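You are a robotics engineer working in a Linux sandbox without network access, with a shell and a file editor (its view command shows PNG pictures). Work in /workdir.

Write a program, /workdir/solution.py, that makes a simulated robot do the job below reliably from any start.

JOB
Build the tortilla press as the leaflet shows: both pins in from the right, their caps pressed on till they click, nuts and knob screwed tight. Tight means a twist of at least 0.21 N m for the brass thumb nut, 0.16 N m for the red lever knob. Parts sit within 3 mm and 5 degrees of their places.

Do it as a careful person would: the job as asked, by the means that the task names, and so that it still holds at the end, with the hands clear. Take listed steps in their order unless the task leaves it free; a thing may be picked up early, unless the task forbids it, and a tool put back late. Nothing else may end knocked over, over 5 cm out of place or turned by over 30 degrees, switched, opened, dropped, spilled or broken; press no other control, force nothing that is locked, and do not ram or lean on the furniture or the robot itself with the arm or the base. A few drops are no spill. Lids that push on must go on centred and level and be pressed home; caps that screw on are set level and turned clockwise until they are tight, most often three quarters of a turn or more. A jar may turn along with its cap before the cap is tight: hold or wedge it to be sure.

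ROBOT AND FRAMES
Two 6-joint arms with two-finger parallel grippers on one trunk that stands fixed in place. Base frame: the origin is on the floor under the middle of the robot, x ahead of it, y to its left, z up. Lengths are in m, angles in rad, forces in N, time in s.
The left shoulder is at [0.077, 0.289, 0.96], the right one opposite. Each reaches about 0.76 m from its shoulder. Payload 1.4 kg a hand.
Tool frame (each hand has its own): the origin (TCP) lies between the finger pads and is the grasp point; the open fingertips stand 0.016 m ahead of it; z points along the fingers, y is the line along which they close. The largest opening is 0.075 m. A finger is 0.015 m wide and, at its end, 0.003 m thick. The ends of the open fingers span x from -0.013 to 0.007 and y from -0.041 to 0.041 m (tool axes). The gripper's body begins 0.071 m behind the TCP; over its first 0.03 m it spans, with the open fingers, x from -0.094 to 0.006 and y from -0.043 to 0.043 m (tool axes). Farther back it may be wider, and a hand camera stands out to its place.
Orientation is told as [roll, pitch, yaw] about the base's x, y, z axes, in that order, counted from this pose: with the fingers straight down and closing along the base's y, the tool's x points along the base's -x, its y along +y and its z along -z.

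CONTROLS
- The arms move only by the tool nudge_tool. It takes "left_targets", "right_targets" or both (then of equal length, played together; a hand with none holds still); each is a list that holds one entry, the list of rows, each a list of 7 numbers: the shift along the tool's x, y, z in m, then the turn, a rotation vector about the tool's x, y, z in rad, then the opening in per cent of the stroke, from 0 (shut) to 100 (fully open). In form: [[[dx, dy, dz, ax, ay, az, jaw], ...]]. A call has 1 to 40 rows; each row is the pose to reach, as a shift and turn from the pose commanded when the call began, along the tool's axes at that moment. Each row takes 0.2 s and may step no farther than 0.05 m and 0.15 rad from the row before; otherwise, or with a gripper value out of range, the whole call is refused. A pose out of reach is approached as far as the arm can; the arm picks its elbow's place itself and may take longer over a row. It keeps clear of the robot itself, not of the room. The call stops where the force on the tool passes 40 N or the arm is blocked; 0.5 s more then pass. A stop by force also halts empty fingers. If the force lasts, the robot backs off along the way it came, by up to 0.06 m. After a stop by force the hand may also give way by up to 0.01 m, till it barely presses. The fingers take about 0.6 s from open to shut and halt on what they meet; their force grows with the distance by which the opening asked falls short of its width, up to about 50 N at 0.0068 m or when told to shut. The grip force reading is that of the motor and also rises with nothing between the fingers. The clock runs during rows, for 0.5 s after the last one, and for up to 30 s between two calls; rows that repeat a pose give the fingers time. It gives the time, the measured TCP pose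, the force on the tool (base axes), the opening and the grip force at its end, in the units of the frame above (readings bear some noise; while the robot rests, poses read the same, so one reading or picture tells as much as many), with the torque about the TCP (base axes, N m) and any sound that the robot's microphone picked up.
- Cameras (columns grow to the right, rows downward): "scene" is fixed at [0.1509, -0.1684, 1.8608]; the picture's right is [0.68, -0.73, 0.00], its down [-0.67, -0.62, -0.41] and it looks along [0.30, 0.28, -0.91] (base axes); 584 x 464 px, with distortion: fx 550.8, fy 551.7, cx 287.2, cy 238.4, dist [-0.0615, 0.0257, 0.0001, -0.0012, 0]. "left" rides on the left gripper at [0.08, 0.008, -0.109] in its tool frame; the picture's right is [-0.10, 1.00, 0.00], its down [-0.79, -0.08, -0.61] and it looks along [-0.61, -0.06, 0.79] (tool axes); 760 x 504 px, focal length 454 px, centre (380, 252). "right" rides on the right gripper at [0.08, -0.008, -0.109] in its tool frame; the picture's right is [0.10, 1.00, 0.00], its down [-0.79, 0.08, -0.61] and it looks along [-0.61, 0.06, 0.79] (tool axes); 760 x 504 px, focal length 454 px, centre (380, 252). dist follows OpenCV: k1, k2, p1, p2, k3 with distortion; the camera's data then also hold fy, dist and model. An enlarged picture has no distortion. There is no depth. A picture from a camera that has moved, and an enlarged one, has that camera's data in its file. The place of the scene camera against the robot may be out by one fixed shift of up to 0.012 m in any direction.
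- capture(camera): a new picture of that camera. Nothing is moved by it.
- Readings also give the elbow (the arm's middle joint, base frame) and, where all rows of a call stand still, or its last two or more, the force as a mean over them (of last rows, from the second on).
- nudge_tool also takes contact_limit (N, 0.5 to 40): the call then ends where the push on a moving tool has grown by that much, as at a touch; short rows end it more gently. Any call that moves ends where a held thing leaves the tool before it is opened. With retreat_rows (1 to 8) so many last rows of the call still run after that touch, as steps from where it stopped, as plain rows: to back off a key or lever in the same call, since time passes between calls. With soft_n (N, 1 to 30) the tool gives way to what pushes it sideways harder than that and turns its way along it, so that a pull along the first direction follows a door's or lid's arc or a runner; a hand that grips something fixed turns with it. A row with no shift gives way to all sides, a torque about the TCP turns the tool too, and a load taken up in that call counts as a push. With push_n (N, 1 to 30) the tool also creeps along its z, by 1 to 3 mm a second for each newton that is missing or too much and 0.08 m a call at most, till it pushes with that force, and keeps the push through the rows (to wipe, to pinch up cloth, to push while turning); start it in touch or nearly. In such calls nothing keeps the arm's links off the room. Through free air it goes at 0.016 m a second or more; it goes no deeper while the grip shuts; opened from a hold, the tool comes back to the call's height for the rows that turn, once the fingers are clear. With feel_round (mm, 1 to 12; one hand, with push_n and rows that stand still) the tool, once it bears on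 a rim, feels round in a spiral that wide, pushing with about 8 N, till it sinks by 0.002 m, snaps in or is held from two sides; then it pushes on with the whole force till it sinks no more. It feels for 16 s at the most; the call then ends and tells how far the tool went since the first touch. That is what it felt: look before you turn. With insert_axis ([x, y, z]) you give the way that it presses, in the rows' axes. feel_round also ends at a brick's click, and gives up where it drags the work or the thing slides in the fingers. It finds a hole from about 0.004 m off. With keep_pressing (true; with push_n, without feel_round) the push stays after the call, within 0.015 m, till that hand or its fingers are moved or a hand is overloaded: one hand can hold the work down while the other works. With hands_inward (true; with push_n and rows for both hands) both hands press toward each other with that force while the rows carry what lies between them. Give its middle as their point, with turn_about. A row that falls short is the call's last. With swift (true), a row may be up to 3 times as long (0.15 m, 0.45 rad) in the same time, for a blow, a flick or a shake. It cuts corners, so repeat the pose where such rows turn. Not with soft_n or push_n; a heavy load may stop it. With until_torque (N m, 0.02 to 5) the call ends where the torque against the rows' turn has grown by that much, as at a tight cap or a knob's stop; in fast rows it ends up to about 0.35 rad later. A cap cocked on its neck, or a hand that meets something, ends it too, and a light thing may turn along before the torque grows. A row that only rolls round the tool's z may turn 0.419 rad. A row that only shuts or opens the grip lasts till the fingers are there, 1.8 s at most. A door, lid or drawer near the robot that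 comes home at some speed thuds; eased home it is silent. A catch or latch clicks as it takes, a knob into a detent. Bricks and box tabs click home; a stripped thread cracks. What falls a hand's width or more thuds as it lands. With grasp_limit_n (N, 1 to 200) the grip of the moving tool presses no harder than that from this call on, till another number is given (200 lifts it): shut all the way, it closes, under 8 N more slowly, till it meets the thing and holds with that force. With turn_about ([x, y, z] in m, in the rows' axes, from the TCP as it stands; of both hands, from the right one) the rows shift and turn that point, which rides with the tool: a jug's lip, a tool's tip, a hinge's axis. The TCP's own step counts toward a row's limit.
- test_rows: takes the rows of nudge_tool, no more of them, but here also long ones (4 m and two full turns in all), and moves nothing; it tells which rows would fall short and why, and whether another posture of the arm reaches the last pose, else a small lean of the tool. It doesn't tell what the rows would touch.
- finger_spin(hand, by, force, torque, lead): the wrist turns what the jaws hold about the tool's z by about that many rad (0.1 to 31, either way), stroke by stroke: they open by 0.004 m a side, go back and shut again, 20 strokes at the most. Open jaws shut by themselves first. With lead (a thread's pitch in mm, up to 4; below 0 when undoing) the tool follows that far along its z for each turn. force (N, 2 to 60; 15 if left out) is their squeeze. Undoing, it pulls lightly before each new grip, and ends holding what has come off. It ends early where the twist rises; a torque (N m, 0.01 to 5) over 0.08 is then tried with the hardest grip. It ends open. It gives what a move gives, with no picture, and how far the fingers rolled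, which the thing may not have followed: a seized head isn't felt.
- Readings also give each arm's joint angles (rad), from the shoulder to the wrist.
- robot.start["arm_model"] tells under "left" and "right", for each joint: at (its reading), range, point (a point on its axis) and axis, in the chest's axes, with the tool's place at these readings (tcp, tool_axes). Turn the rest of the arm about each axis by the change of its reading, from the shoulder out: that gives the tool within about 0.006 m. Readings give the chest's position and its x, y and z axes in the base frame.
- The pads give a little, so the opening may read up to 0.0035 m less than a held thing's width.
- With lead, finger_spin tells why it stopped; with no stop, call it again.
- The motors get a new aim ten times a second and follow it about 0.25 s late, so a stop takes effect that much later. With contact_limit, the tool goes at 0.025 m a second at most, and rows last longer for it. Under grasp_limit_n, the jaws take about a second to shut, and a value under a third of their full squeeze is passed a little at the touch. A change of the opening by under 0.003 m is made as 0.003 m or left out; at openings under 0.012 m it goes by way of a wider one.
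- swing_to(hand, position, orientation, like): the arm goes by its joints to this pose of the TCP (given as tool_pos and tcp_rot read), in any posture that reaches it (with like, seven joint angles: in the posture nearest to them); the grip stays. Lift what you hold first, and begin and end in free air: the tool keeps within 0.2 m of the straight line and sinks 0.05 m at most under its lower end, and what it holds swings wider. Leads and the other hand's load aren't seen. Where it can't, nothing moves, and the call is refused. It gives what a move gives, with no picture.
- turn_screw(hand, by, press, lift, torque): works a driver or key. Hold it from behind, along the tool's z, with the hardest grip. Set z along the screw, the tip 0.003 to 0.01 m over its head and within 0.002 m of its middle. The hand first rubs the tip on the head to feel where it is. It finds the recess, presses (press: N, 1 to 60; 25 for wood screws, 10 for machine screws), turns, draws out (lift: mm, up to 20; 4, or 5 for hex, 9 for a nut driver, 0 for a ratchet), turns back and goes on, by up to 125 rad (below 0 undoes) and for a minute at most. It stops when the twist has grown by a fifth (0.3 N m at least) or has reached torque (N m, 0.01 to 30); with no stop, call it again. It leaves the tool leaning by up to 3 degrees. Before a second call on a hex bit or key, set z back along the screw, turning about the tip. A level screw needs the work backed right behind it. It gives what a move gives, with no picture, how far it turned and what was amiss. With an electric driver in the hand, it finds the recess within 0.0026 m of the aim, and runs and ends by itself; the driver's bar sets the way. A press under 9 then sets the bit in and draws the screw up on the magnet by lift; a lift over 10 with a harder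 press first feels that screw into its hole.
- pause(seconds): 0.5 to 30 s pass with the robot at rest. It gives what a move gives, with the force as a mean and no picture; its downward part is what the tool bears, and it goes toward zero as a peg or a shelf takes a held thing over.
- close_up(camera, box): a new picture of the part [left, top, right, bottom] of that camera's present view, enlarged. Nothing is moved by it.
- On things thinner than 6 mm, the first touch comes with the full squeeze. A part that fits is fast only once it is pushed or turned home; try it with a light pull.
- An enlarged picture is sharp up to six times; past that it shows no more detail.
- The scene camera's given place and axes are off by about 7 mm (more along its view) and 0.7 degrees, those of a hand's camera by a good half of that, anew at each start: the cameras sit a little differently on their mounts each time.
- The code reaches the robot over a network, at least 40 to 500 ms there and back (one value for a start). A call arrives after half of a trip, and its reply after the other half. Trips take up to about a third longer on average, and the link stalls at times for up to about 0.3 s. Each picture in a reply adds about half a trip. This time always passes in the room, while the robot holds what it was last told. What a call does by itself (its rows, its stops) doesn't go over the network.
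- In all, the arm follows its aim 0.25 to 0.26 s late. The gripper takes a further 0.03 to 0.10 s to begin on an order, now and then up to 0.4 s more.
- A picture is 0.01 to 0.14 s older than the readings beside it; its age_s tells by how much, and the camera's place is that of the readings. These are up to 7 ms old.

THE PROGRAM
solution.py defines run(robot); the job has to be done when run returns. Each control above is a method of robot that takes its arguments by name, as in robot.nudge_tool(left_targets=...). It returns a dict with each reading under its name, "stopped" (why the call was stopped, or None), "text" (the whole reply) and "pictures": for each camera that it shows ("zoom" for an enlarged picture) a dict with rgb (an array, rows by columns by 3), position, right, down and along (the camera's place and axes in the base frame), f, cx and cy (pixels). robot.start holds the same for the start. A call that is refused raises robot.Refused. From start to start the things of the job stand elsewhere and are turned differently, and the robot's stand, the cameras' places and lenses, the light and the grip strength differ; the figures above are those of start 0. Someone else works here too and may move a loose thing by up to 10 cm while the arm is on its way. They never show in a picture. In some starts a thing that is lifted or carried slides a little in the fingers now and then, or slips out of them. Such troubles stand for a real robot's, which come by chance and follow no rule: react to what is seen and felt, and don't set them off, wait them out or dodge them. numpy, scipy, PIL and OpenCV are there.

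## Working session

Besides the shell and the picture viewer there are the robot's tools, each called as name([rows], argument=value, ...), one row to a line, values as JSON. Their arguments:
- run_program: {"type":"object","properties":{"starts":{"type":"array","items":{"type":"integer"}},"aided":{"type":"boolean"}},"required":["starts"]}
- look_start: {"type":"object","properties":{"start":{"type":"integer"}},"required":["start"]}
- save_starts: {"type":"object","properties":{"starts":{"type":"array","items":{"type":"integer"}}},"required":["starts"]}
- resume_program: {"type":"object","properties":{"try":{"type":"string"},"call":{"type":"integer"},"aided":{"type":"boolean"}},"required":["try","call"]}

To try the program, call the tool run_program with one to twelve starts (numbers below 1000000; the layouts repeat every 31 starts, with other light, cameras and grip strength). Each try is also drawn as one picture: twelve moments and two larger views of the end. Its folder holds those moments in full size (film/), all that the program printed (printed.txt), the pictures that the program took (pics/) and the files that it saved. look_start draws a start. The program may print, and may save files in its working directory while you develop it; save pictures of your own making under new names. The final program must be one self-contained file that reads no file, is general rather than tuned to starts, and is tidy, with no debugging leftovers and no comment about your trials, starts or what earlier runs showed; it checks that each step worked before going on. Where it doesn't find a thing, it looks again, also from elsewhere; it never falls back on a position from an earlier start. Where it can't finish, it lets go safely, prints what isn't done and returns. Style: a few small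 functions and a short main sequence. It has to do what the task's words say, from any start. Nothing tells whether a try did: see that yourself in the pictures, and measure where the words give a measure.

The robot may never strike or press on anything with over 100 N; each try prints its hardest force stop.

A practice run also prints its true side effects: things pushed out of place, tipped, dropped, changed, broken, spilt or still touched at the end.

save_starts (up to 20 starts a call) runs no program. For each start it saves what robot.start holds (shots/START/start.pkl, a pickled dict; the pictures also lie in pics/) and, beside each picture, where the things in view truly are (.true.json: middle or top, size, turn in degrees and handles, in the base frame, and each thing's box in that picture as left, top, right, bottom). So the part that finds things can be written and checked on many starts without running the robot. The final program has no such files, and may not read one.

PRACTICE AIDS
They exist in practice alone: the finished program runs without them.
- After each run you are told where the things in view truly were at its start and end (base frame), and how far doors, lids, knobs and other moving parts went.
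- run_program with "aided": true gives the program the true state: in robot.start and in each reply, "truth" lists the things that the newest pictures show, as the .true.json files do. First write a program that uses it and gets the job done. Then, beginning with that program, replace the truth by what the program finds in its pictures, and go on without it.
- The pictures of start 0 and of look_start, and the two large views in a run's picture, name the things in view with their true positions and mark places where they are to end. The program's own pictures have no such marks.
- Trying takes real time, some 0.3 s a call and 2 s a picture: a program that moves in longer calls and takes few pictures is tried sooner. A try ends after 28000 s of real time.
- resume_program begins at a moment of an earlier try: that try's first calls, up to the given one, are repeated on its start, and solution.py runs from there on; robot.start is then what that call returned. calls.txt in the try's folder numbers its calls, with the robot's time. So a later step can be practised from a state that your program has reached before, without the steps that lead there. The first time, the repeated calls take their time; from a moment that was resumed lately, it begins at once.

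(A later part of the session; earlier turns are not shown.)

```bash
cd /workdir; cat src/j_hand.py
```

```text
# ---------------------------------------------------------------- picking up and putting down

def underside(kind, T):
    return place(T, kind.shape.corners)[:, 2].min()


def table_station(cell, arm, part, T, *ignored):
    """The station for picking a part up from a pose, or putting it down there."""
    chocks = .0035 * (part.kind is CAP and part.cradled and T is part.pose)
    floor = underside(part.kind, T) + max(chocks, .001)
    return Station(arm, part.kind, [pose(.03 * Z) @ T, T], cell.obstacles(part, *ignored), floor)


def spot_under(part):
    """The point of the table under a part, and how far round it the table is known to be level."""
    return np.r_[place(part.pose, part.kind.centre)[:2], underside(part.kind, part.pose)], part.kind.shape.radius


def on_table(part):
    return bool(not part.cradled and underside(part.kind, part.pose) < BOARD + .01)


def resting_places(cell, part, *ignored):
    """Free poses in which the part can be put down for a while, each with an extra cost."""
    kind, plate, solids = part.kind, cell.parts["plate"], cell.obstacles(part, *ignored)
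    points = [point for point, size in cell.spots + [spot_under(part)] * on_table(part) if size > .6 * kind.shape.radius]
    if kind.shape.radius > .09 and not kind.is_round:
        points = [point + [x, y, 0] for point in points for x, y in product((0, -.04), (0, -.035, .035))]
    if plate in cell.built and kind is not LEVER:
        points += [place(plate.pose, [x, y, .022]) for x, y in product((-.045, -.012, .04), (-.052, .052))]
        points += [place(plate.pose, [x, 0, .0398]) for x in (-.056, -.04) if kind not in (LONG_PIN, SHORT_PIN)]
    if cell.parts["fork"] not in cell.built and kind.shape.radius < .04:
        points += [place(cell.base.pose, [-.108, y, .0303]) for y in (-.03, 0, .03)]
    for point, rest in product(points, part.rests):
        upright = abs(rest[2, 2]) > .9
        rest = pose(point - place(rest, kind.centre) * [1, 1, 0]) @ rest
        for k in range(1 if upright and kind.is_round else 12):
            T = spin(Z, k * np.pi / 6 + np.arctan2(*cell.base.pose[1::-1, 0]), point) @ rest
            cloud = place(T, kind.shape.skin) + MM * Z
            need = np.minimum(.7 * (cloud[:, 2] - point[2]), .007)
            if all((shape.distance(place(inv(P), cloud)) > need).all() for shape, P in nearby(solids, cloud)):
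                yield 0 if upright else 2, T


def plan_fetch(cell, part, goals, *ignored):
    """The legs of the cheapest way to bring a part to a goal, by up to two resting places, as if some parts were not there."""
    def both_arms(T):
        return [table_station(cell, arm, part, T, *ignored) for arm in cell.arms]

    def legs(starts, ends):
        return [[start, end] for start in starts for end in ends if start.arm is end.arm]

    starts = both_arms(part.pose)
    plans = [(0, [leg]) for leg in legs(starts, goals)]
    if best_plan(plans)[0] > 7 and len(goals) <= 2:
        rests = [(cost + 1, both_arms(T)) for cost, T in resting_places(cell, part, *ignored)]
        plans += [(cost, [first, last]) for cost, rest in rests for first in legs(starts, rest) for last in legs(rest, goals)]
        if not best_plan(plans)[1]:
            outs = [(cost, rest, leg) for cost, rest in rests for leg in legs(starts, rest) if best_plan([(0, [leg])])[1]]
            ins = [(cost, rest, leg) for cost, rest in rests for leg in legs(rest, goals) if best_plan([(0, [leg])])[1]]
            plans = [(a + b, [first, middle, last]) for (a, out, first), (b, back, last) in product(outs[:40], ins[:40])
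                     for middle in legs(out, back)]
    return best_plan(plans)[1]


def take_hold(cell, arm, part, grasp, like):
    """Closes the fingers on a part, steering by the hand's camera."""
    hold = like @ grasp.tool
    park(cell, arm.partner)
    travel(cell, arm, joints_for(arm.side, part.pose @ hold @ BACK), grasp.opening)
    arm.grasp = grasp
    for back in (.018, 0):
        if part not in look(cell, arm, part):
            raise Trouble(f"the {part.name} is not where it was")
        if back:
            arm.settle(part.pose @ hold @ pose(-back * Z), 1.5 * MM)
    for raised in range(part.cradled and part.kind is CAP, 4):
        arm.settle(pose(raised * .0015 * Z) @ part.pose @ hold, 1.2 * MM)
        off = twist(inv(arm.pose) @ part.pose @ hold) * [1, 0, 1, 0, 1, 0]
        arm.grasp = Grasp(hold @ inv(pose(off[:3], off[3:])), grasp.width)
        arm.grip(0)
        excess = arm.width - grasp.width + .001
        if abs(excess) < .0025:
            return
        arm.grip(grasp.opening)
        if excess < 0:
            break
    if excess < .003 - grasp.width and not part.parent:
        part.lose(mistaken=True)
    raise Trouble(f"the fingers missed the {part.name}")


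def take_over(arm, part):
    """From now on the part goes with the hand that has closed on it."""
    part.attach(arm, arm.pose @ inv(arm.grasp.tool))
    part.doubt([1, .3, 1], [1, 2, 1], arm.pose @ pose(.008 * Z))
    arm.held = part


def pick_up(cell, part, station, g):
    arm, kind = station.arm, part.kind
    take_hold(cell, arm, part, station.grasps[g], kind.likes[station.best_like(g)])
    if part.cradled:
        cell.cradles.append((CRADLES[kind], part.pose))
    elif on_table(part) and abs(part.pose[2, 2]) > .995:
        cell.spots.append(spot_under(part))
    take_over(arm, part)
    part.cradled, arm.carrying = False, True
    start = arm.pose
    arm.move(pose(.012 * Z) @ start, .006)
    if arm.pose[2, 3] < start[2, 3] + .004:
        let_go(cell, arm)
        raise Trouble(f"the {part.name} is stuck")
    arm.move(pose(.035 * Z) @ start, .01)
    check_load(arm)


def see_load(cell, arm):
    """Looks at how the held part sits in the fingers."""
    for _ in range(3):
        seen = look(cell, arm, arm.held)
        if arm.held in seen:
            break
        check_load(arm)
        arm.held.doubt([3, .3, 3], [1, 6, 1], arm.pose @ pose(.008 * Z))
    return seen


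def as_held(station):
    """The same station for the grasp that the hand now has, which may be less roomy than the one planned."""
    arm, part = station.arm, station.arm.held
    return Station(arm, part.kind, station.poses, station.solids, station.floor,
                   [Grasp(inv(part.local), arm.grasp.width, play=.008)], station.force, .004, station.extra)


def carry(cell, station):
    """Takes the held part to the first pose of a station, and gives the like turn of the part that suits it."""
    arm, part = station.arm, station.arm.held
    see_load(cell, arm)
    station = as_held(station)
    like = station.best_like(0)
    if like is None:
        raise Trouble(f"the {part.name} sits badly in the fingers")
    travel(cell, arm, station.q[0, like, 0])
    return part.kind.likes[like]


def let_go(cell, arm, mate=None):
    """Takes all load off the fingers, opens them and draws back."""
    part, arm.carrying = arm.held, False
    with suppress(Trouble):
        arm.follow([arm.joints])
    if part:
        part.attach(mate, part.pose, part_spread(part.kind, part.pose, 1, 1.5))
    opening, arm.held, arm.braced, arm.grasp = arm.grasp.opening, None, None, None
    arm.grip(opening)
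    with suppress(FellShort):
        arm.move(arm.pose @ BACK, .012)


def put_down(cell, station):
    arm, part = station.arm, station.arm.held
    T = station.poses[-1] @ carry(cell, station)
    see_load(cell, arm)
    arm.settle(pose(.008 * Z) @ T @ inv(part.local), 1.5 * MM)
    for depth in np.arange(9) * .003:
        arm.move(pose(-depth * Z) @ T @ inv(part.local), .004)
        if underside(part.kind, part.pose) - underside(part.kind, T) + depth > .0018:
            let_go(cell, arm)
            return part.doubt(2, 3)
    arm.move(pose(.05 * Z) @ arm.pose)
    raise Trouble(f"the {part.name} finds nothing to rest on")


def places_aside(cell, arms, part, passage=()):
    """The stations for putting a part down clear of a passage."""
    stations = []
    for cost, T in resting_places(cell, part):
        gap = gap_between(passage, [(part.kind.shape, T)]) if passage else 1
        for arm in arms if gap > .008 else ():
            stations.append(table_station(cell, arm, part, T))
            stations[-1].extra = cost + 5 * norm(T[:2, 3] - cell.origin[:2]) + 200 * max(.02 - gap, 0)
    return stations


def set_aside(cell, arm):
    """Puts the held part down wherever the grip that the hand has allows it."""
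    legs = best_station([as_held(station) for station in places_aside(cell, [arm], arm.held)])
    if not legs:
        raise Trouble(f"there is no place to put the {arm.held.name} down")
    park(cell, arm.partner)
    put_down(cell, legs[0][0][0])


def swept(part, legs):
    """The solids of a part and of the hand round it, all along the stations of a plan."""
    for station, g in ((station, g) for leg, g in legs for station in leg):
        yield from ((part.kind.shape, T) for T in station.poses)
        yield from (solid for q in station.q[g, station.best_like(g)] for solid in arm_solids(station.arm.side, q, .04)[:4])


def make_room(cell, part, poses, plan):
    """Puts aside the loose parts that stand in the way of a part or a plan for it. If there were none, gives the plan."""
    loose = {other: [(other.kind.shape, other.pose)] for other in cell.parts.values()
             if other.known and not other.parent and other not in (cell.base, part)}
    blocking = [other for other in loose if gap_between([(part.kind.shape, T) for T in poses], loose[other]) < .005]
    perched = [other for other in loose if other in blocking or underside(other.kind, other.pose) > BOARD + .015]
    for ignored in dict.fromkeys(map(tuple, (blocking, perched, loose))):
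        if legs := plan(*ignored):
            break
    else:
        raise Trouble(f"no grasp brings the {part.name} to its place")
    cell.passage += swept(part, legs)
    blocking = [other for other in ignored if gap_between(list(swept(part, legs)), loose[other]) < .02]
    for other in blocking:
        put_down(cell, fetch(cell, other, lambda: plan_fetch(cell, other, places_aside(cell, cell.arms, other, cell.passage))))
    return None if blocking else legs


def fetch(cell, part, plan):
    """Takes a part up for the last leg of a plan, which is made anew after each leg; gives the station where that ends."""
    for _ in range(5):
        locate(cell, part)
        if legs := plan():
            (start, end), g = legs[0]
            pick_up(cell, part, start, g)
            if len(legs) == 1:
                return end
            put_down(cell, end)
        elif legs is not None:
            break
    raise Trouble(f"the {part.name} could not be brought to another place")
```

```bash
cd /workdir; cat src/k_join.py src/l_main.py
```

```text
# ---------------------------------------------------------------- joining the parts

class Seat:
    """The place of a part on its mate, with the most force that it may take to get it there."""

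    def __init__(self, part, mate, local, force, short=0.):
        self.part, self.mate, self.local, self.force = part, mate, local @ pose(short * Z), force
        self.entry = part.kind.entry - short

    def short(self, height):
        return Seat(self.part, self.mate, self.local, self.force, height)

    def pose(self, height=0.):
        return self.mate.pose @ self.local @ pose(height * Z)

    def tool(self, height, aside=(0, 0)):
        return self.pose(height) @ pose([*aside, 0]) @ inv(self.part.local)

    def lead(self):
        """The held part's leading point, in the tool's axes."""
        return place(self.part.local, self.part.kind.lead)

    def offset(self):
        """Where the part's leading point is, counted from where it belongs."""
        return place(inv(self.pose()) @ self.part.pose, self.part.kind.lead) - self.part.kind.lead

    def match(self):
        """Gives the seat that like turn about its axis which the part has."""
        kind, T = self.part.kind, inv(self.pose()) @ self.part.pose
        roll, step = np.arctan2(T[1, 0], T[0, 0]), 2 * np.pi / len(kind.likes)
        self.local = self.local @ spin(Z, roll if kind.is_round else round(roll / step) * step)

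    def doubt(self, view=None, solids=()):
        """How far across the seat the leading point may be off: as it is, or after a picture from a view."""
        things, axes = (self.part, self.mate), frame(place(self.part.pose, self.part.kind.lead), *self.pose()[:3, 1:3].T)
        rates = np.concatenate([adjoint(inv(axes)) @ thing.rates() for thing in things])
        cov = rates @ self.part.belief.cov @ rates.T + np.tile(spread(3, 1), (2, 2))
        for thing, rows in zip(things, np.split(np.eye(12), 2)) if view else ():
            edges, rows = Edges(view, thing.kind.shape, thing.pose, solids), adjoint(inv(thing.pose) @ axes) @ rows
            info, _ = edges.evidence(edges.trust * (norm(place(thing.pose, edges.at) - axes[:3, 3]) < .1), edges.trust)
            cov = cov @ inv(np.eye(12) + rows.T @ info @ rows @ cov)
        apart = np.eye(2, 12) - np.eye(2, 12, 6)
        return np.sqrt(np.linalg.eigvalsh(apart @ cov @ apart.T)[1])

    def holds(self, height, play=.004):
        """Whether the part sits squarely in its seat, at most this far from home."""
        if not (self.part.known and self.mate.known):
            return False
        self.match()
        T, kind, above = inv(self.pose()) @ self.part.pose, self.part.kind, self.offset()[2]
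        aside = place(T, np.maximum(kind.lead, [-1, -1, -above])) - kind.lead
        return -.004 < above < height and norm(aside[:2]) < play and norm(twist(T)[3:]) < (9 if kind.is_round else 4) * DEG

    def entered(self):
        return self.holds(self.entry - .004)

    def push(self, force):
        return wrench(place(self.part.pose, self.part.kind.centre), -force * self.pose()[:3, 2])

    def way(self, height):
        """The part's poses from a height to home; a cap needs room to be pressed beyond."""
        return [self.pose(h) for h in np.linspace(height, -.002 * (self.part.kind is CAP), 3 + int(height / .07))]

    def stations(self, cell, arms, height, grasps=None, *ignored):
        """The stations for taking the part home from a height, as if some other parts were not there."""
        return [Station(arm, self.part.kind, self.way(height), cell.obstacles(self.part, *ignored), BOARD + .003, grasps, self.force)
                for arm in arms]


def watch(cell, arm, seat):
    """Looks with the free hand's camera at the held part and its mate, from where that tells the most."""
    watcher, part = arm.partner, seat.part
    focus = place(part.pose, part.kind.lead)
    sweeps = [solid for h in (0, seat.entry / 2) for solid in arm_solids(arm.side, joints_for(arm.side, seat.tool(h)), .075)]
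    if watcher.grasp or not aim_camera(cell, watcher, viewpoints(watcher, focus, .3),
                                       lambda view, solids: -8 * np.log(seat.doubt(view, solids)), sweeps):
        return []
    return look(cell, watcher, part, focus=focus)


def approach(cell, arm, seat, gap, aside=(0, 0)):
    T = seat.tool(seat.entry + gap, aside)
    if clearance(arm, joints_for(arm.side, T), arm.width, cell.obstacles()).min() < -.004:
        raise Trouble(f"the {seat.part.name} sits badly in the fingers")
    arm.settle(T, MM, seat.lead())


def align(cell, arm, seat, views):
    """Lines the held part up with its seat, as seen from its own hand and from so many other sides or more."""
    seen = see_load(cell, arm)
    for count in range(views + 2):
        if count >= views and seat.doubt() < .0007:
            break
        seen += watch(cell, arm, seat)
        if seat.part in seen and set(seen) & set(cell.built):
            approach(cell, arm, seat, .007)
    if seat.part not in seen or not (set(seen) & set(cell.built) or arm.partner.braced):
        raise Trouble(f"the {seat.part.name} and the press do not show as expected")


def shove(arm, seat, height, force, aside=(0, 0)):
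    """Pushes the held part toward a height over its seat. A hand that braces the mate pushes back."""
    goal, brace = seat.tool(height, aside), arm.partner
    if brace.braced:
        brace.follow([brace.target], push=-seat.push(force))
    arm.follow([joints_for(arm.side, goal)], push=seat.push(force))


def ease_off(arm, seat, force):
    """Takes the push off both hands by turns, so that it never bears on the press."""
    for force in np.arange(force - 4, -4, -4).clip(0):
        for hand, way in ((arm, 1), (arm.partner, -1)):
            hand.follow([hand.joints], push=seat.push(way * force))


def drive(arm, seat, aside=(0, 0)):
    """Pushes the held part toward home in short steps, harder where it sticks; tells whether it got there."""
    force, free, braced = 0, arm.torque, arm.partner.braced
    while (height := seat.offset()[2]) > .0008:
        entering = height > seat.entry - .004
        if height > seat.entry - .03 and not force:
            arm.steer(seat.tool(height, aside), seat.lead(), .8)
        step = min(height + .001, .003 if entering else .006)
        shove(arm, seat, height - step, force, aside)
        check_load(arm, .1)
        if entering and norm(arm.torque - free) > .3:
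            break
        if height - seat.offset()[2] > .3 * step:
            force = max(force - 1, 0)
        elif force < (7 if braced else 2 if entering else seat.force):
            force += 1 + force // 3
        else:
            break
    if braced:
        ease_off(arm, seat, force + 1)
    return seat.offset()[2] < .0025


def peck(cell, arm, seat):
    """Tries to get the held part into its seat, a little to the side where it does not go in at once."""
    for count, aside in enumerate(np.r_[np.zeros((2, 2)), place(spin(Z, np.arange(8) * 2.4), .0015 * X)[:, :2]]):
        align(cell, arm, seat, 1 if count else 2)
        approach(cell, arm, seat, .004, aside)
        drive(arm, seat, aside)
        cell.base.doubt([.7, .7, 0], [0, 0, .3])
        check_load(arm, .5)
        see_load(cell, arm)
        if seat.offset()[2] < .002 or seat.offset()[2] < seat.entry - .004 and drive(arm, seat, aside):
            return
        arm.move(seat.tool(seat.entry + .007), .008)
        check_load(arm, .5)
    raise Trouble(f"the {seat.part.name} does not go into its place")


def bring(cell, seat, arms):
    """Clears the way to a seat and brings the part before it; gives the arm that holds it."""
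    def plan(*ignored):
        return plan_fetch(cell, seat.part, seat.stations(cell, arms, seat.entry + .02, None, *ignored), *ignored)

    goal = fetch(cell, seat.part, lambda: make_room(cell, seat.part, seat.way(seat.entry + .02), plan))
    seat.local = seat.local @ carry(cell, goal)
    return goal.arm


def place_part(cell, seat, arms=None):
    arm = bring(cell, seat, arms or cell.arms)
    peck(cell, arm, seat)
    let_go(cell, arm, seat.mate)


def plan_regrasp(cell, seat, arms, *ignored):
    """How to grip a part that sticks in its seat, so that the hand can get it home; a pin by its head."""
    seat.match()
    stations = seat.stations(cell, arms, max(seat.offset()[2], 0), HEAD_GRASPS if seat.part.kind is LONG_PIN else None, *ignored)
    for station in stations if seat.part.kind.torque else ():
        station.favour_long_strokes()
    return best_station(stations)


def room_to_regrasp(cell, seat, arms):
    return make_room(cell, seat.part, [seat.part.pose], partial(plan_regrasp, cell, seat, arms))


def regrasp(cell, seat, arms):
    """Grips a part in its seat, after making room if both hands are free; gives the arm that does."""
    legs = not any(arm.grasp for arm in cell.arms) and room_to_regrasp(cell, seat, arms) or plan_regrasp(cell, seat, arms)
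    if not legs:
        raise Trouble(f"the {seat.part.name} is out of reach")
    ((station,), g), = legs
    take_hold(cell, station.arm, seat.part, station.grasps[g], seat.part.kind.likes[station.best_like(g)])
    return station.arm


def fit_pin(cell, seat):
    """The long pin is carried by its shaft, where it balances, and gripped anew for the second half of its way."""
    arm = cell.left_of_press().partner
    if not seat.entered():
        place_part(cell, seat.short(.085 * (seat.part.kind is LONG_PIN)), [arm])
    if seat.offset()[2] > .002:
        regrasp(cell, seat, [arm])
        take_over(arm, seat.part)
        see_load(cell, arm)
        drive(arm, seat)
        let_go(cell, arm, seat.mate)


def snap(cell, arm, seat):
    """Presses the cap on ever harder till it clicks; if it does not, takes it off the pin and starts again."""
    for _ in range(3):
        if not seat.entered():
            peck(cell, arm, seat.short(.005))
        force = 0
        while force < seat.force + 6 and cell.clicks() == cell.caps():
            force += 3
            shove(arm, seat, seat.offset()[2] - MM, force)
        ease_off(arm, seat, force)
        if cell.clicks() > cell.caps():
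            return
        arm.move(seat.tool(seat.entry + .007), .008)
        check_load(arm)
    raise Trouble(f"the {seat.part.name} does not click")


def press_cap(cell, seat, pin):
    """One hand brings the cap while the other holds the pin by its head and, in the end, pushes that home."""
    arm = cell.left_of_press()
    if arm.tries:
        pin.part.doubt([0, 0, 3 * arm.tries], 0, pin.part.pose)
        inspect(cell, pin.part, pin.part.pose[:3, 3])
        fit_pin(cell, pin)
    pin = Seat(pin.part, pin.mate, pin.local, seat.force)
    if seat.entered():
        take_over(regrasp(cell, seat, [arm]), seat.part)
    else:
        room_to_regrasp(cell, pin, [arm.partner])
        align(cell, bring(cell, seat, [arm]), seat, 2)
    brace = regrasp(cell, pin, [arm.partner])
    brace.braced = pin.part
    snap(cell, arm, seat)
    let_go(cell, arm, seat.mate)
    for force in (2, 4):
        brace.follow([brace.joints], push=pin.push(force))
    let_go(cell, brace)
    pin.part.local = pin.local


def fit_cap(cell, seat):
    """The click tells that the cap is fast."""
    if cell.clicks() == cell.caps():
        press_cap(cell, seat, cell.seats[seat.mate])
    seat.part.attach(seat.mate, seat.pose(), spread(.3, .5))
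    seat.mate.doubt([0, 0, 2], 0, seat.mate.pose)


def free_turn(cell, arm, seat, way):
    """How far the hand can turn round a part in its seat, from where it first gripped it."""
    angles = way * np.arange(72) * .05
    q = joints_for(arm.side, seat.part.pose @ spin(Z, angles) @ arm.grasp.tool)
    gaps = clearance(arm, q, arm.grasp.width + .008, cell.obstacles(seat.part) + arm.partner.solids()).min(1)
    free = (room(q - arm.errors[0]) > .13) & (gaps > min(gaps[0], 0) - .0015)
    return angles[np.argmin(np.r_[free[1:], False])]


def circling(arm, part, first, last, step, sunk=0.):
    """The joint angles that take the hand round a part from one angle to another."""
    poses = spin(Z, np.linspace(first, last, 20))
    poses[:, 2, 3] = np.linspace(0, -sunk, 20)
    return eased(joints_for(arm.side, part.pose @ poses @ arm.grasp.tool), step)[0]


def go_back(cell, arm, part, angle, goal):
    """Opens the fingers a little and turns them round the part."""
    look(cell, arm, part)
    arm.follow(circling(arm, part, angle, goal, .04), arm.grasp.width + .008)


def stroke(arm, seat, angle, turn):
    """Turns the part clockwise with a light push, and gives the twist that this takes in the end."""
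    part, height = seat.part, max(seat.offset()[2], 0)
    sunk = min(turn * PITCH / (2 * np.pi), height)
    arm.follow(circling(arm, part, angle, angle - turn, .025, sunk)[1:], push=seat.push(2), rest=3)
    if abs(arm.width - arm.grasp.width + .001) > .004 or norm(arm.force) > 15 or arm.miss(tool_pose(arm.side, arm.target)) > .012:
        raise Trouble(f"the fingers have lost the {part.name}")
    part.attach(seat.mate, seat.pose(height - sunk), spread([.3, .3, 1.2], .3))
    seat.mate.doubt([.3, .3, 0], [0, 0, .3])
    return (arm.torque + np.cross((arm.pose - part.pose)[:3, 3], arm.force)) @ seat.pose()[:3, 2]


def tighten(cell, arm, seat, angle, twists, pace):
    """Turns stroke by stroke, in short ones once the twist rises, till that is well above what the part needs."""
    part, need = seat.part, seat.part.kind.torque
    for count in range(400):
        rise = twists - np.clip(np.median(twists[:12]), .06, .1)
        if count and rise[-1] > need + .11 or count > 9 and rise[-10:].mean() > need + .03:
            return angle
        first, last = (free_turn(cell, arm, seat, way) for way in (1, -1))
        if first - last < .1:
            raise Trouble(f"there is no room to turn the {part.name}")
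        if angle < last + min(.25, (first - last) / 2) or not count and len(twists) > 1:
            go_back(cell, arm, part, angle, first)
            arm.grip(0)
            angle = first
        slack = max(seat.offset()[2] - .0025, 0) * 2 * np.pi / PITCH
        step = .04 if rise[-2:].max() > need else .06 if rise[-2:].max() > .07 else pace
        turn = max(min(slack + step, angle - last), .03)
        twists.append(stroke(arm, seat, angle, turn))
        angle -= turn
    raise Trouble(f"the {part.name} does not get tight")


def centre_lever(cell, seat):
    """Swings the lever by its knob to the middle of its play."""
    knob, lever = seat.part, seat.mate
    for _ in range(6):
        lever.doubt(0, [0, 0, 1.5], lever.pose)
        inspect(cell, knob)
        aside = (inv(cell.base.pose) @ knob.pose)[1, 3]
        if abs(aside) < .002:
            return
        arm = regrasp(cell, seat, cell.arms)
        swing = spin(Z, -aside / seat.local[0, 3], lever.pose[:3, 3])
        goal = swing @ arm.pose
        for gain in (0, .8, .6):
            arm.steer(goal, .01 * Z, gain)
            arm.move(goal)
        lever.local = inv(lever.parent.pose) @ swing @ lever.pose
        let_go(cell, arm)
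    raise Trouble("the lever stays off the middle")


def screw_on(cell, seat):
    """Sets a part on its thread and tightens it, then tries its tightness with a new grip."""
    if not seat.entered():
        place_part(cell, seat.short(THREAD))
        seat.part.doubt([0, 0, 2], 0)
    arm, angle, twists = regrasp(cell, seat, cell.arms), 0, [0]
    for pace in (.25, .1):
        angle = tighten(cell, arm, seat, angle, twists, pace)
    go_back(cell, arm, seat.part, angle, 0)
    let_go(cell, arm)
    if seat.part.kind is KNOB:
        centre_lever(cell, seat)
# ---------------------------------------------------------------- the job

def across(x, y, z):
    """The seat of a pin whose head is at this point on the right."""
    return frame(np.array([x, y, z]) * MM, X, -Y)


def cap_seat(pin):
    return pose((CAP.entry - pin.entry) * Z, np.pi * X)


STEPS = [("plate", "base", pose([0, 0, .0303]), 4, place_part),
         ("long pin", "base", across(95, -85, 42.1), 4, fit_pin),
         ("first cap", "long pin", cap_seat(LONG_PIN), 27, fit_cap),
         ("block", "plate", pose([.0261, 0, .0398]), 20, place_part),
         ("fork", "base", pose([-.11, 0, .0303]), 10, place_part),
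         ("first nut", "base", pose([-.11, .068, .0423]), 3, screw_on),
         ("second nut", "base", pose([-.11, -.068, .0423]), 3, screw_on),
         ("lever", "fork", pose([0, 0, .0742]), 4, place_part),
         ("short pin", "fork", across(0, -30, 75.5), 4, fit_pin),
         ("second cap", "short pin", cap_seat(SHORT_PIN), 27, fit_cap),
         ("knob", "lever", pose([.2287, 0, .0121]), 3, screw_on)]


def verify(cell, seat):
    """Looks whether a part has stayed in its place, and from then on counts it as part of the press."""
    part = seat.part
    for built in cell.built[1:]:
        built.doubt(.4, .15)
    if not inspect(cell, part, seat.pose()[:3, 3] if part.kind.is_round else None):
        raise Trouble(f"the {part.name} does not show in its place")
    if not seat.holds(.0025, .004 if part.kind.is_round else .002):
        raise Trouble(f"the {part.name} is not home")
    info = inv(spread(.7, min(.3, .4 * MM / part.kind.entry / DEG)))
    cell.belief.update(np.eye(len(cell.belief.cov))[part.slot], info, info @ twist(inv(part.local) @ seat.local))
    cell.built.append(part)
    cell.seats[part] = seat


def free_hands(cell, seat):
    for arm in sorted(cell.arms, key=lambda arm: bool(arm.held)):
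        with suppress(Trouble):
            check_load(arm)
        if arm.held and not (arm.held is seat.part and seat.entered()):
            set_aside(cell, arm)
        elif arm.grasp:
            let_go(cell, arm, seat.mate)


def do_step(cell, seat, join):
    """Joins a part to the press; after any trouble, frees the hands, finds the press again and starts over, ever more differently."""
    for attempt in range(9):
        cell.passage = []
        for arm in cell.arms:
            arm.tries = attempt
        try:
            if attempt:
                free_hands(cell, seat)
                cell.base.doubt(*PUSH)
                locate(cell, cell.base)
                locate(cell, seat.part)
            join(cell, seat)
            return verify(cell, seat)
        except Exception as trouble:
            print(f"{seat.part.name}: {trouble}")
    with suppress(Trouble):
        free_hands(cell, seat)
    raise Trouble(f"the {seat.part.name} could not be fitted")


def run(robot):
    cell = Cell(robot)
    try:
        survey(cell)
        for name, mate, local, force, join in STEPS:
            if cell.parts[name] not in cell.built:
                do_step(cell, Seat(cell.parts[name], cell.parts[mate], local, force), join)
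    except Exception as trouble:
        print(f"Stopped: {trouble}. Not done:", ", ".join(name for name, *_ in STEPS if cell.parts[name] not in cell.built))
    for arm in cell.arms:
        with suppress(Trouble):
            park(cell, arm)
```

```bash
cd /workdir; cp -r src old/src_033pre; awk 'length>125 {print FILENAME": "FNR": "length": "$0}' src/*.py; cat ed.py; cat build.py; cat dev.py; cat sims.sh
```

```text
src/c_shape.py: 39: 128:         at, along = self.at + np.where(self.flank, rim, way) * self.bevel, np.where(self.flank, np.cross(rim, view), self.along)
src/d_parts.py: 40: 129:             yield Grasp(tool, width * MM, cost + .12 / touch + 1.5 * np.exp(-bite / 4) + 4 * norm(site[:2, 3] - kind.centre[:2]))
src/d_parts.py: 88: 126:            BRASS, .05, [((0, 0, 14), Y, 27.4)], [np.eye(4), lying(13.4), lying(20.2, 180)], entry=22, turns=ROUND, torque=.21)
src/e_view.py: 58: 149:             self.ridges = np.argwhere((power > 40) & ((power == cv2.dilate(power, np.ones((1, 3)))) | (power == cv2.dilate(power, np.ones((3, 1))))))
src/e_view.py: 79: 151:             rays = np.c_[(np.c_[columns - k * np.sin(angles), rows + k * np.cos(angles)] - self.centre) / self.f, 1 + 0 * rows] @ self.camera[:3, :3].T
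src/e_view.py: 80: 131:             ends.append(self.camera[:2, 3] + rays[:, :2] * ((heights - self.camera[2, 3]) / np.minimum(rays[:, 2], -.01))[:, None])
src/e_view.py: 137: 127:         """What edges found at these offsets tell, allowing for a bias along each stretch and for faults of the whole model."""
src/e_view.py: 138: 131:         at, rows, faults, rates, trust, found = (a[trust > 0] for a in (self.at, self.rows, self.faults, self.rates, trust, found))
src/e_view.py: 243: 130:     members = members[picture.paint_score(picture.project(place(to_camera @ poses(members), core[:6])), kind.paint) > .15][:10000]
src/e_view.py: 249: 173:             moves[:20] = np.stack([np.cos(best[:, 2]), np.sin(best[:, 2]), 0 * best[:, 2]], 1)[..., None] * RANDOM.normal(size=(20, len(best), 1, 1)) * kind.shape.radius / 4
src/f_arm.py: 73: 129:         self.not_at, self.cradled = ([*self.not_at, self.middle], self.cradled and not self.strayed) if mistaken else ([], False)
src/f_arm.py: 91: 132:     DOUBTS = np.array([[22, 14, 10, 28, 28, 55], [.5, .4, .6, 3, 5, 3], [.7, .3, .3, 1.5, 1.5, 1], [1.2, 1.2, 1.5, 3, 3, 3]]) * 1e-3
src/f_arm.py: 224: 137:             self.read(self.robot.swing_to(hand=self.side, position=T[:3, 3].tolist(), like=list(self.reply[self.side + "_joint angles"]),
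src/g_plan.py: 163: 126:     merit = steep * -toward[:, 2] - abs(far / distance - 1) - .5 * norm((q - arm.joints) * SWEEP) - 3 * (toward @ across) ** 2
src/h_cell.py: 35: 126:         """The parts that lie still, the cradles, the robot's trunk and the zone behind the press where the leaflet stands."""
src/i_find.py: 40: 136:     return lambda xy: np.all([(abs(xy - middle[:2]) < reach).all(1)] + [norm(xy - at[:2]) > .025 for at in part.not_at + twins], axis=0)
src/i_find.py: 77: 128:         if part.strayed and cell.base.known and count % 3 == 1 and search_press(cell, sweep(cell, arm, *cell.origin[:2]), part):
src/j_hand.py: 47: 127:     """The legs of the cheapest way to bring a part to a goal, by up to two resting places, as if some parts were not there."""
src/j_hand.py: 58: 126:         plans += [(cost, [first, last]) for cost, rest in rests for first in legs(starts, rest) for last in legs(rest, goals)]
src/j_hand.py: 217: 127:         put_down(cell, fetch(cell, other, lambda: plan_fetch(cell, other, places_aside(cell, cell.arms, other, cell.passage))))
src/k_join.py: 66: 133:         return [Station(arm, self.part.kind, self.way(height), cell.obstacles(self.part, *ignored), BOARD + .003, grasps, self.force)
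src/k_join.py: 174: 129:     stations = seat.stations(cell, arms, max(seat.offset()[2], 0), HEAD_GRASPS if seat.part.kind is LONG_PIN else None, *ignored)
src/k_join.py: 282: 130:     if abs(arm.width - arm.grasp.width + .001) > .004 or norm(arm.force) > 15 or arm.miss(tool_pose(arm.side, arm.target)) > .012:
src/l_main.py: 51: 134:     """Joins a part to the press; after any trouble, frees the hands, finds the press again and starts over, ever more differently."""
def sub(f,a,b):
    f=glob.glob(f'/workdir/src/{f}_*.py')[0] if len(f)==1 else f
    s=open(f).read();assert s.count(a)>=1,(f,a);open(f,'w').write(s.replace(a,b,1))
def put(f,start,end,text):
    f=glob.glob(f'/workdir/src/{f}_*.py')[0]
    s=open(f).read();a=s.index(start);b=s.index(end,a+1) if end else len(s);open(f,'w').write(s[:a]+text+s[b:])
import glob
"""build.py -> final; build.py dev [key=value ...] [extra.py] -> traced"""
import glob,sys
s='\n'.join(open(f).read().strip('\n')+'\n\n' for f in sorted(glob.glob('/workdir/src/*.py'))).rstrip('\n')+'\n'
if sys.argv[1:]:
    cfg={a.split('=')[0]:(int(v) if (v:=a.split('=')[1]).isdigit() else v) for a in sys.argv[1:] if '=' in a}
    s+=f'\n\nCONFIG={cfg!r}\n'+open('/workdir/dev.py').read()
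    for f in sys.argv[1:]:
        if f.endswith('.py'): s+='\n\n'+open(f).read()
open('/workdir/solution.py','w').write(s)
print(len(s.splitlines()),'lines')
# ======== development tracing (never in the final file)
import pickle,time,os,sys,json,traceback,io
np.set_printoptions(precision=1,suppress=True,linewidth=200,floatmode='fixed')
NAMES={'press base':['base'],'pressing plate':['plate'],'pressure block':['block'],'lever fork':['fork'],'press lever':['lever'],'long pin':['long pin'],'short pin':['short pin'],'red pin cap':['first cap','second cap'],'brass thumb nut':['first nut','second nut'],'red lever knob':['knob']}
class Dev: n=0;t=0;depth=0;cell=None;looks=[];out=None;truth={};calls=[];robot=None
def log(*a):
    Dev.out.write(f"{Dev.n:4d} {Dev.t:6.1f} "+' '*Dev.depth+' '.join(str(x) for x in a)+'\n');Dev.out.flush()
def things_of(t,T):
    if isinstance(t,dict):
        if 'name' in t: T.append(t)
        else:
            for v in t.values(): things_of(v,T)
    elif isinstance(t,list):
        for v in t: things_of(v,T)
    return T
class Spy:
    def __init__(s,robot): s.robot=robot;s.start=robot.start;s.Refused=robot.Refused
    def __getattr__(s,name):
        if name.startswith('__'): raise AttributeError(name)
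        def call(**k):
            if Dev.t>CONFIG.get('cap',5200): raise KeyboardInterrupt
            try: r=getattr(s.robot,name)(**k)
            except s.robot.Refused as e: Dev.n+=1;log('REFUSED',name,e);raise
            Dev.n+=1;Dev.t=r.get('time',Dev.t);Dev.truth=things_of(r.get('truth'),[]) or Dev.truth
            Dev.calls.append((Dev.n,name,k,{a:b for a,b in r.items() if a not in('pictures','truth')}))
            if name in('capture','close_up'):
                Dev.pic=(Dev.n,r['pictures'][k['camera'] if name=='capture' else 'zoom']);Dev.saved=False
            else:
                side=k.get('hand') or [a for a in('left','right') if a+'_targets' in k][0] if name!='pause' else 'left'
                rows=len(k[side+'_targets'][0]) if side+'_targets' in k else ''
                extra=[l for l in r['text'].splitlines() if not l.startswith(('time','left_','right_','chest','left joints','right joints'))]
                log('.',name[:5],side[0],rows,{a:b for a,b in k.items() if a not in('left_targets','right_targets','hand','position','like','orientation')} or '',
                    f"w{r[side+'_grip_width']*1e3:.1f} g{r[side+'_gripper_force']} F{r.get(side+'_mean force',r[side+'_contact_force'])} T{r[side+'_wrist_torque']}",'STOP '+str(r['stopped']) if r['stopped'] else '',*extra)
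            return r
        return call
def truth_error(part):
    ts=[t for t in Dev.truth if part.name in NAMES.get(t['name'],())]
    if not ts or not part.known: return ''
    t=min(ts,key=lambda t:norm(part.middle-t['centre']))
    return f"err{(part.middle-t['centre'])*1e3} true tilt {t['tilt']} yaw {t['yaw']}"
def statics():
    out={}
    for k,v in globals().items():
        if isinstance(v,(Kind,Shape)): out[k]=v
        if isinstance(v,Kind): out[k+'.shape']=v.shape
        if isinstance(v,dict) and k.isupper():
            for i,x in enumerate(v.values()):
                if isinstance(x,Shape): out[f'{k}.{i}']=x
    out.update({k:globals()[k] for k in('Cell','Arm','Thing','Belief','Grasp','Seat')})
    return out
class Saver(pickle.Pickler):
    def persistent_id(s,o):
        if isinstance(o,Spy): return 'robot'
        if isinstance(o,(Kind,Shape,type)): return next((k for k,v in statics().items() if v is o),None)
class Loader(pickle.Unpickler):
    def persistent_load(s,k): return Dev.robot if k=='robot' else statics()[k]
def checkpoint(tag):
    if not Dev.cell: return
    for arm in Dev.cell.arms: arm.reply={k:v for k,v in arm.reply.items() if k not in('pictures','truth')}
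    with open(f'cp_{Dev.n}.pkl','wb') as f: Saver(f).dump((Dev.n,Dev.cell))
    log('== checkpoint',tag)
def short(x):
    if isinstance(x,Thing): return x.name
    if isinstance(x,Arm): return x.side
    if isinstance(x,Seat): return 'seat of '+x.part.name
    if isinstance(x,(bool,np.bool_,int,str)) or x is None: return str(x)
    if isinstance(x,float): return f'{x:.4g}'
    if isinstance(x,Station): return f'station({x.arm.side})'
    if isinstance(x,(list,tuple)) and len(x)<5: return '['+','.join(short(y) for y in x)+']'
    return ''
def traced(name,cp=False):
    f=globals()[name]
    def g(*a,**k):
        if cp and Dev.cell: checkpoint(name)
        log('>',name,*[short(x) for x in a if short(x)]);Dev.depth+=1;t0=time.process_time()
        try: r=f(*a,**k)
        except Trouble as e: Dev.depth-=1;log('<',name,'TROUBLE',e);raise
        Dev.depth-=1
        seat=next((x for x in a if isinstance(x,Seat)),None)
        note=f'offset {seat.offset()*1e3} turn {twist(inv(seat.pose())@seat.part.pose)[3:]/DEG}' if seat and seat.part.known else ''
        if r is not None or note or time.process_time()-t0>3: log('<',name,short(r),note,f'cpu {time.process_time()-t0:.0f}')
        return r
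    globals()[name]=g
for _n in 'fetch insert regrasp survey hunt search search_press snap inspect plan_fetch take_hold pick_up carry let_go put_down make_room watch press_together align drive park way_round press_cap screw_down verify recover tighten'.split():
    if _n in globals(): traced(_n)
for _n in 'centre_lever recheck place_part fit_pin fit_cap screw_on peck stroke set_aside free_hands locate'.split(): traced(_n)
traced('do_step',True);STEPS=[(*s[:4],globals()[s[4].__name__ if 0 else n]) for s,n in zip(STEPS,[s[4].__name__ for s in STEPS])]
_print=print
def print(*a): log('PRINT',*a,'' if isinstance(sys.exc_info()[1],Trouble) else traceback.format_exc());_print(*a);checkpoint('trouble')
_track=track
def track(cell,arm,picture,thing,shape=None):
    before=inv(arm.camera.pose)@thing.pose
    fit=_track(cell,arm,picture,thing,shape)
    if not Dev.saved:
        Dev.saved=True;cv2.imwrite(f'p{Dev.pic[0]}.jpg',picture.rgb[...,::-1],[1,95])
    if thing.kind:
        Dev.looks.append(dict(n=Dev.pic[0],f=picture.f,c=picture.centre,camera=arm.camera.pose,name=thing.name,pose=thing.pose,fit=fit.pose,good=fit.good,tool=arm.pose,width=arm.width,all={p.name:p.pose for p in cell.parts.values() if p.known},truth=Dev.truth))
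        if not fit.hidden: log('see' if fit.good else 'NOT',arm.side[0],thing.name,f'n{len(fit.edges.at)} sh{fit.share:.2f} m{fit.merit:.2f}',fit.change[:3]*1e3,fit.change[3:]/DEG,truth_error(thing))
    return fit
_settle=Arm.settle
def settle(self,T,within,point=(0,0,.01)):
    _settle(self,T,within,point);log(f'settled {self.miss(T,point)*1e3:.1f}')
Arm.settle=settle
_Cell=Cell.__init__
def init(self,robot):
    _Cell(self,robot);Dev.cell=self
    if CONFIG.get('cp'):
        Dev.n,cell=Loader(open('/workdir/runs/'+CONFIG['cp'],'rb')).load()
        self.__dict__.update(cell.__dict__);self.arms[0].partner,self.arms[1].partner=self.arms[::-1]
        for a in self.arms: a.__dict__.setdefault('braced',None)
        for name,mate,local,force,_ in STEPS: self.seats.setdefault(self.parts[name],Seat(self.parts[name],self.parts[mate],local,force))
Cell.__init__=init
_run=run
def run(robot):
    global survey
    Dev.out=open('trace.txt','w');Dev.robot=Spy(robot)
    if CONFIG.get('cp'): survey=lambda cell:None
    if CONFIG.get('steps'): del STEPS[CONFIG['steps']:]
    try: (globals().get('experiment') or _run)(Dev.robot)
    except (Exception,KeyboardInterrupt): log(traceback.format_exc());print(traceback.format_exc()[-600:])
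    checkpoint('end');pickle.dump(Dev.looks,open('looks.pkl','wb'));pickle.dump(Dev.calls,open('calls.pkl','wb'))
    print('calls',Dev.n,'time',Dev.t,'cpu',round(time.process_time()))
#!/bin/bash
# sims.sh OUT layouts... : dry runs on two cores
cd /workdir; export OMP_NUM_THREADS=1; out=$1; shift; rm -f $out
printf '%s\n' "$@" | xargs -P ${P:-2} -n 1 nice python sim.py >> $out 2>&1
```

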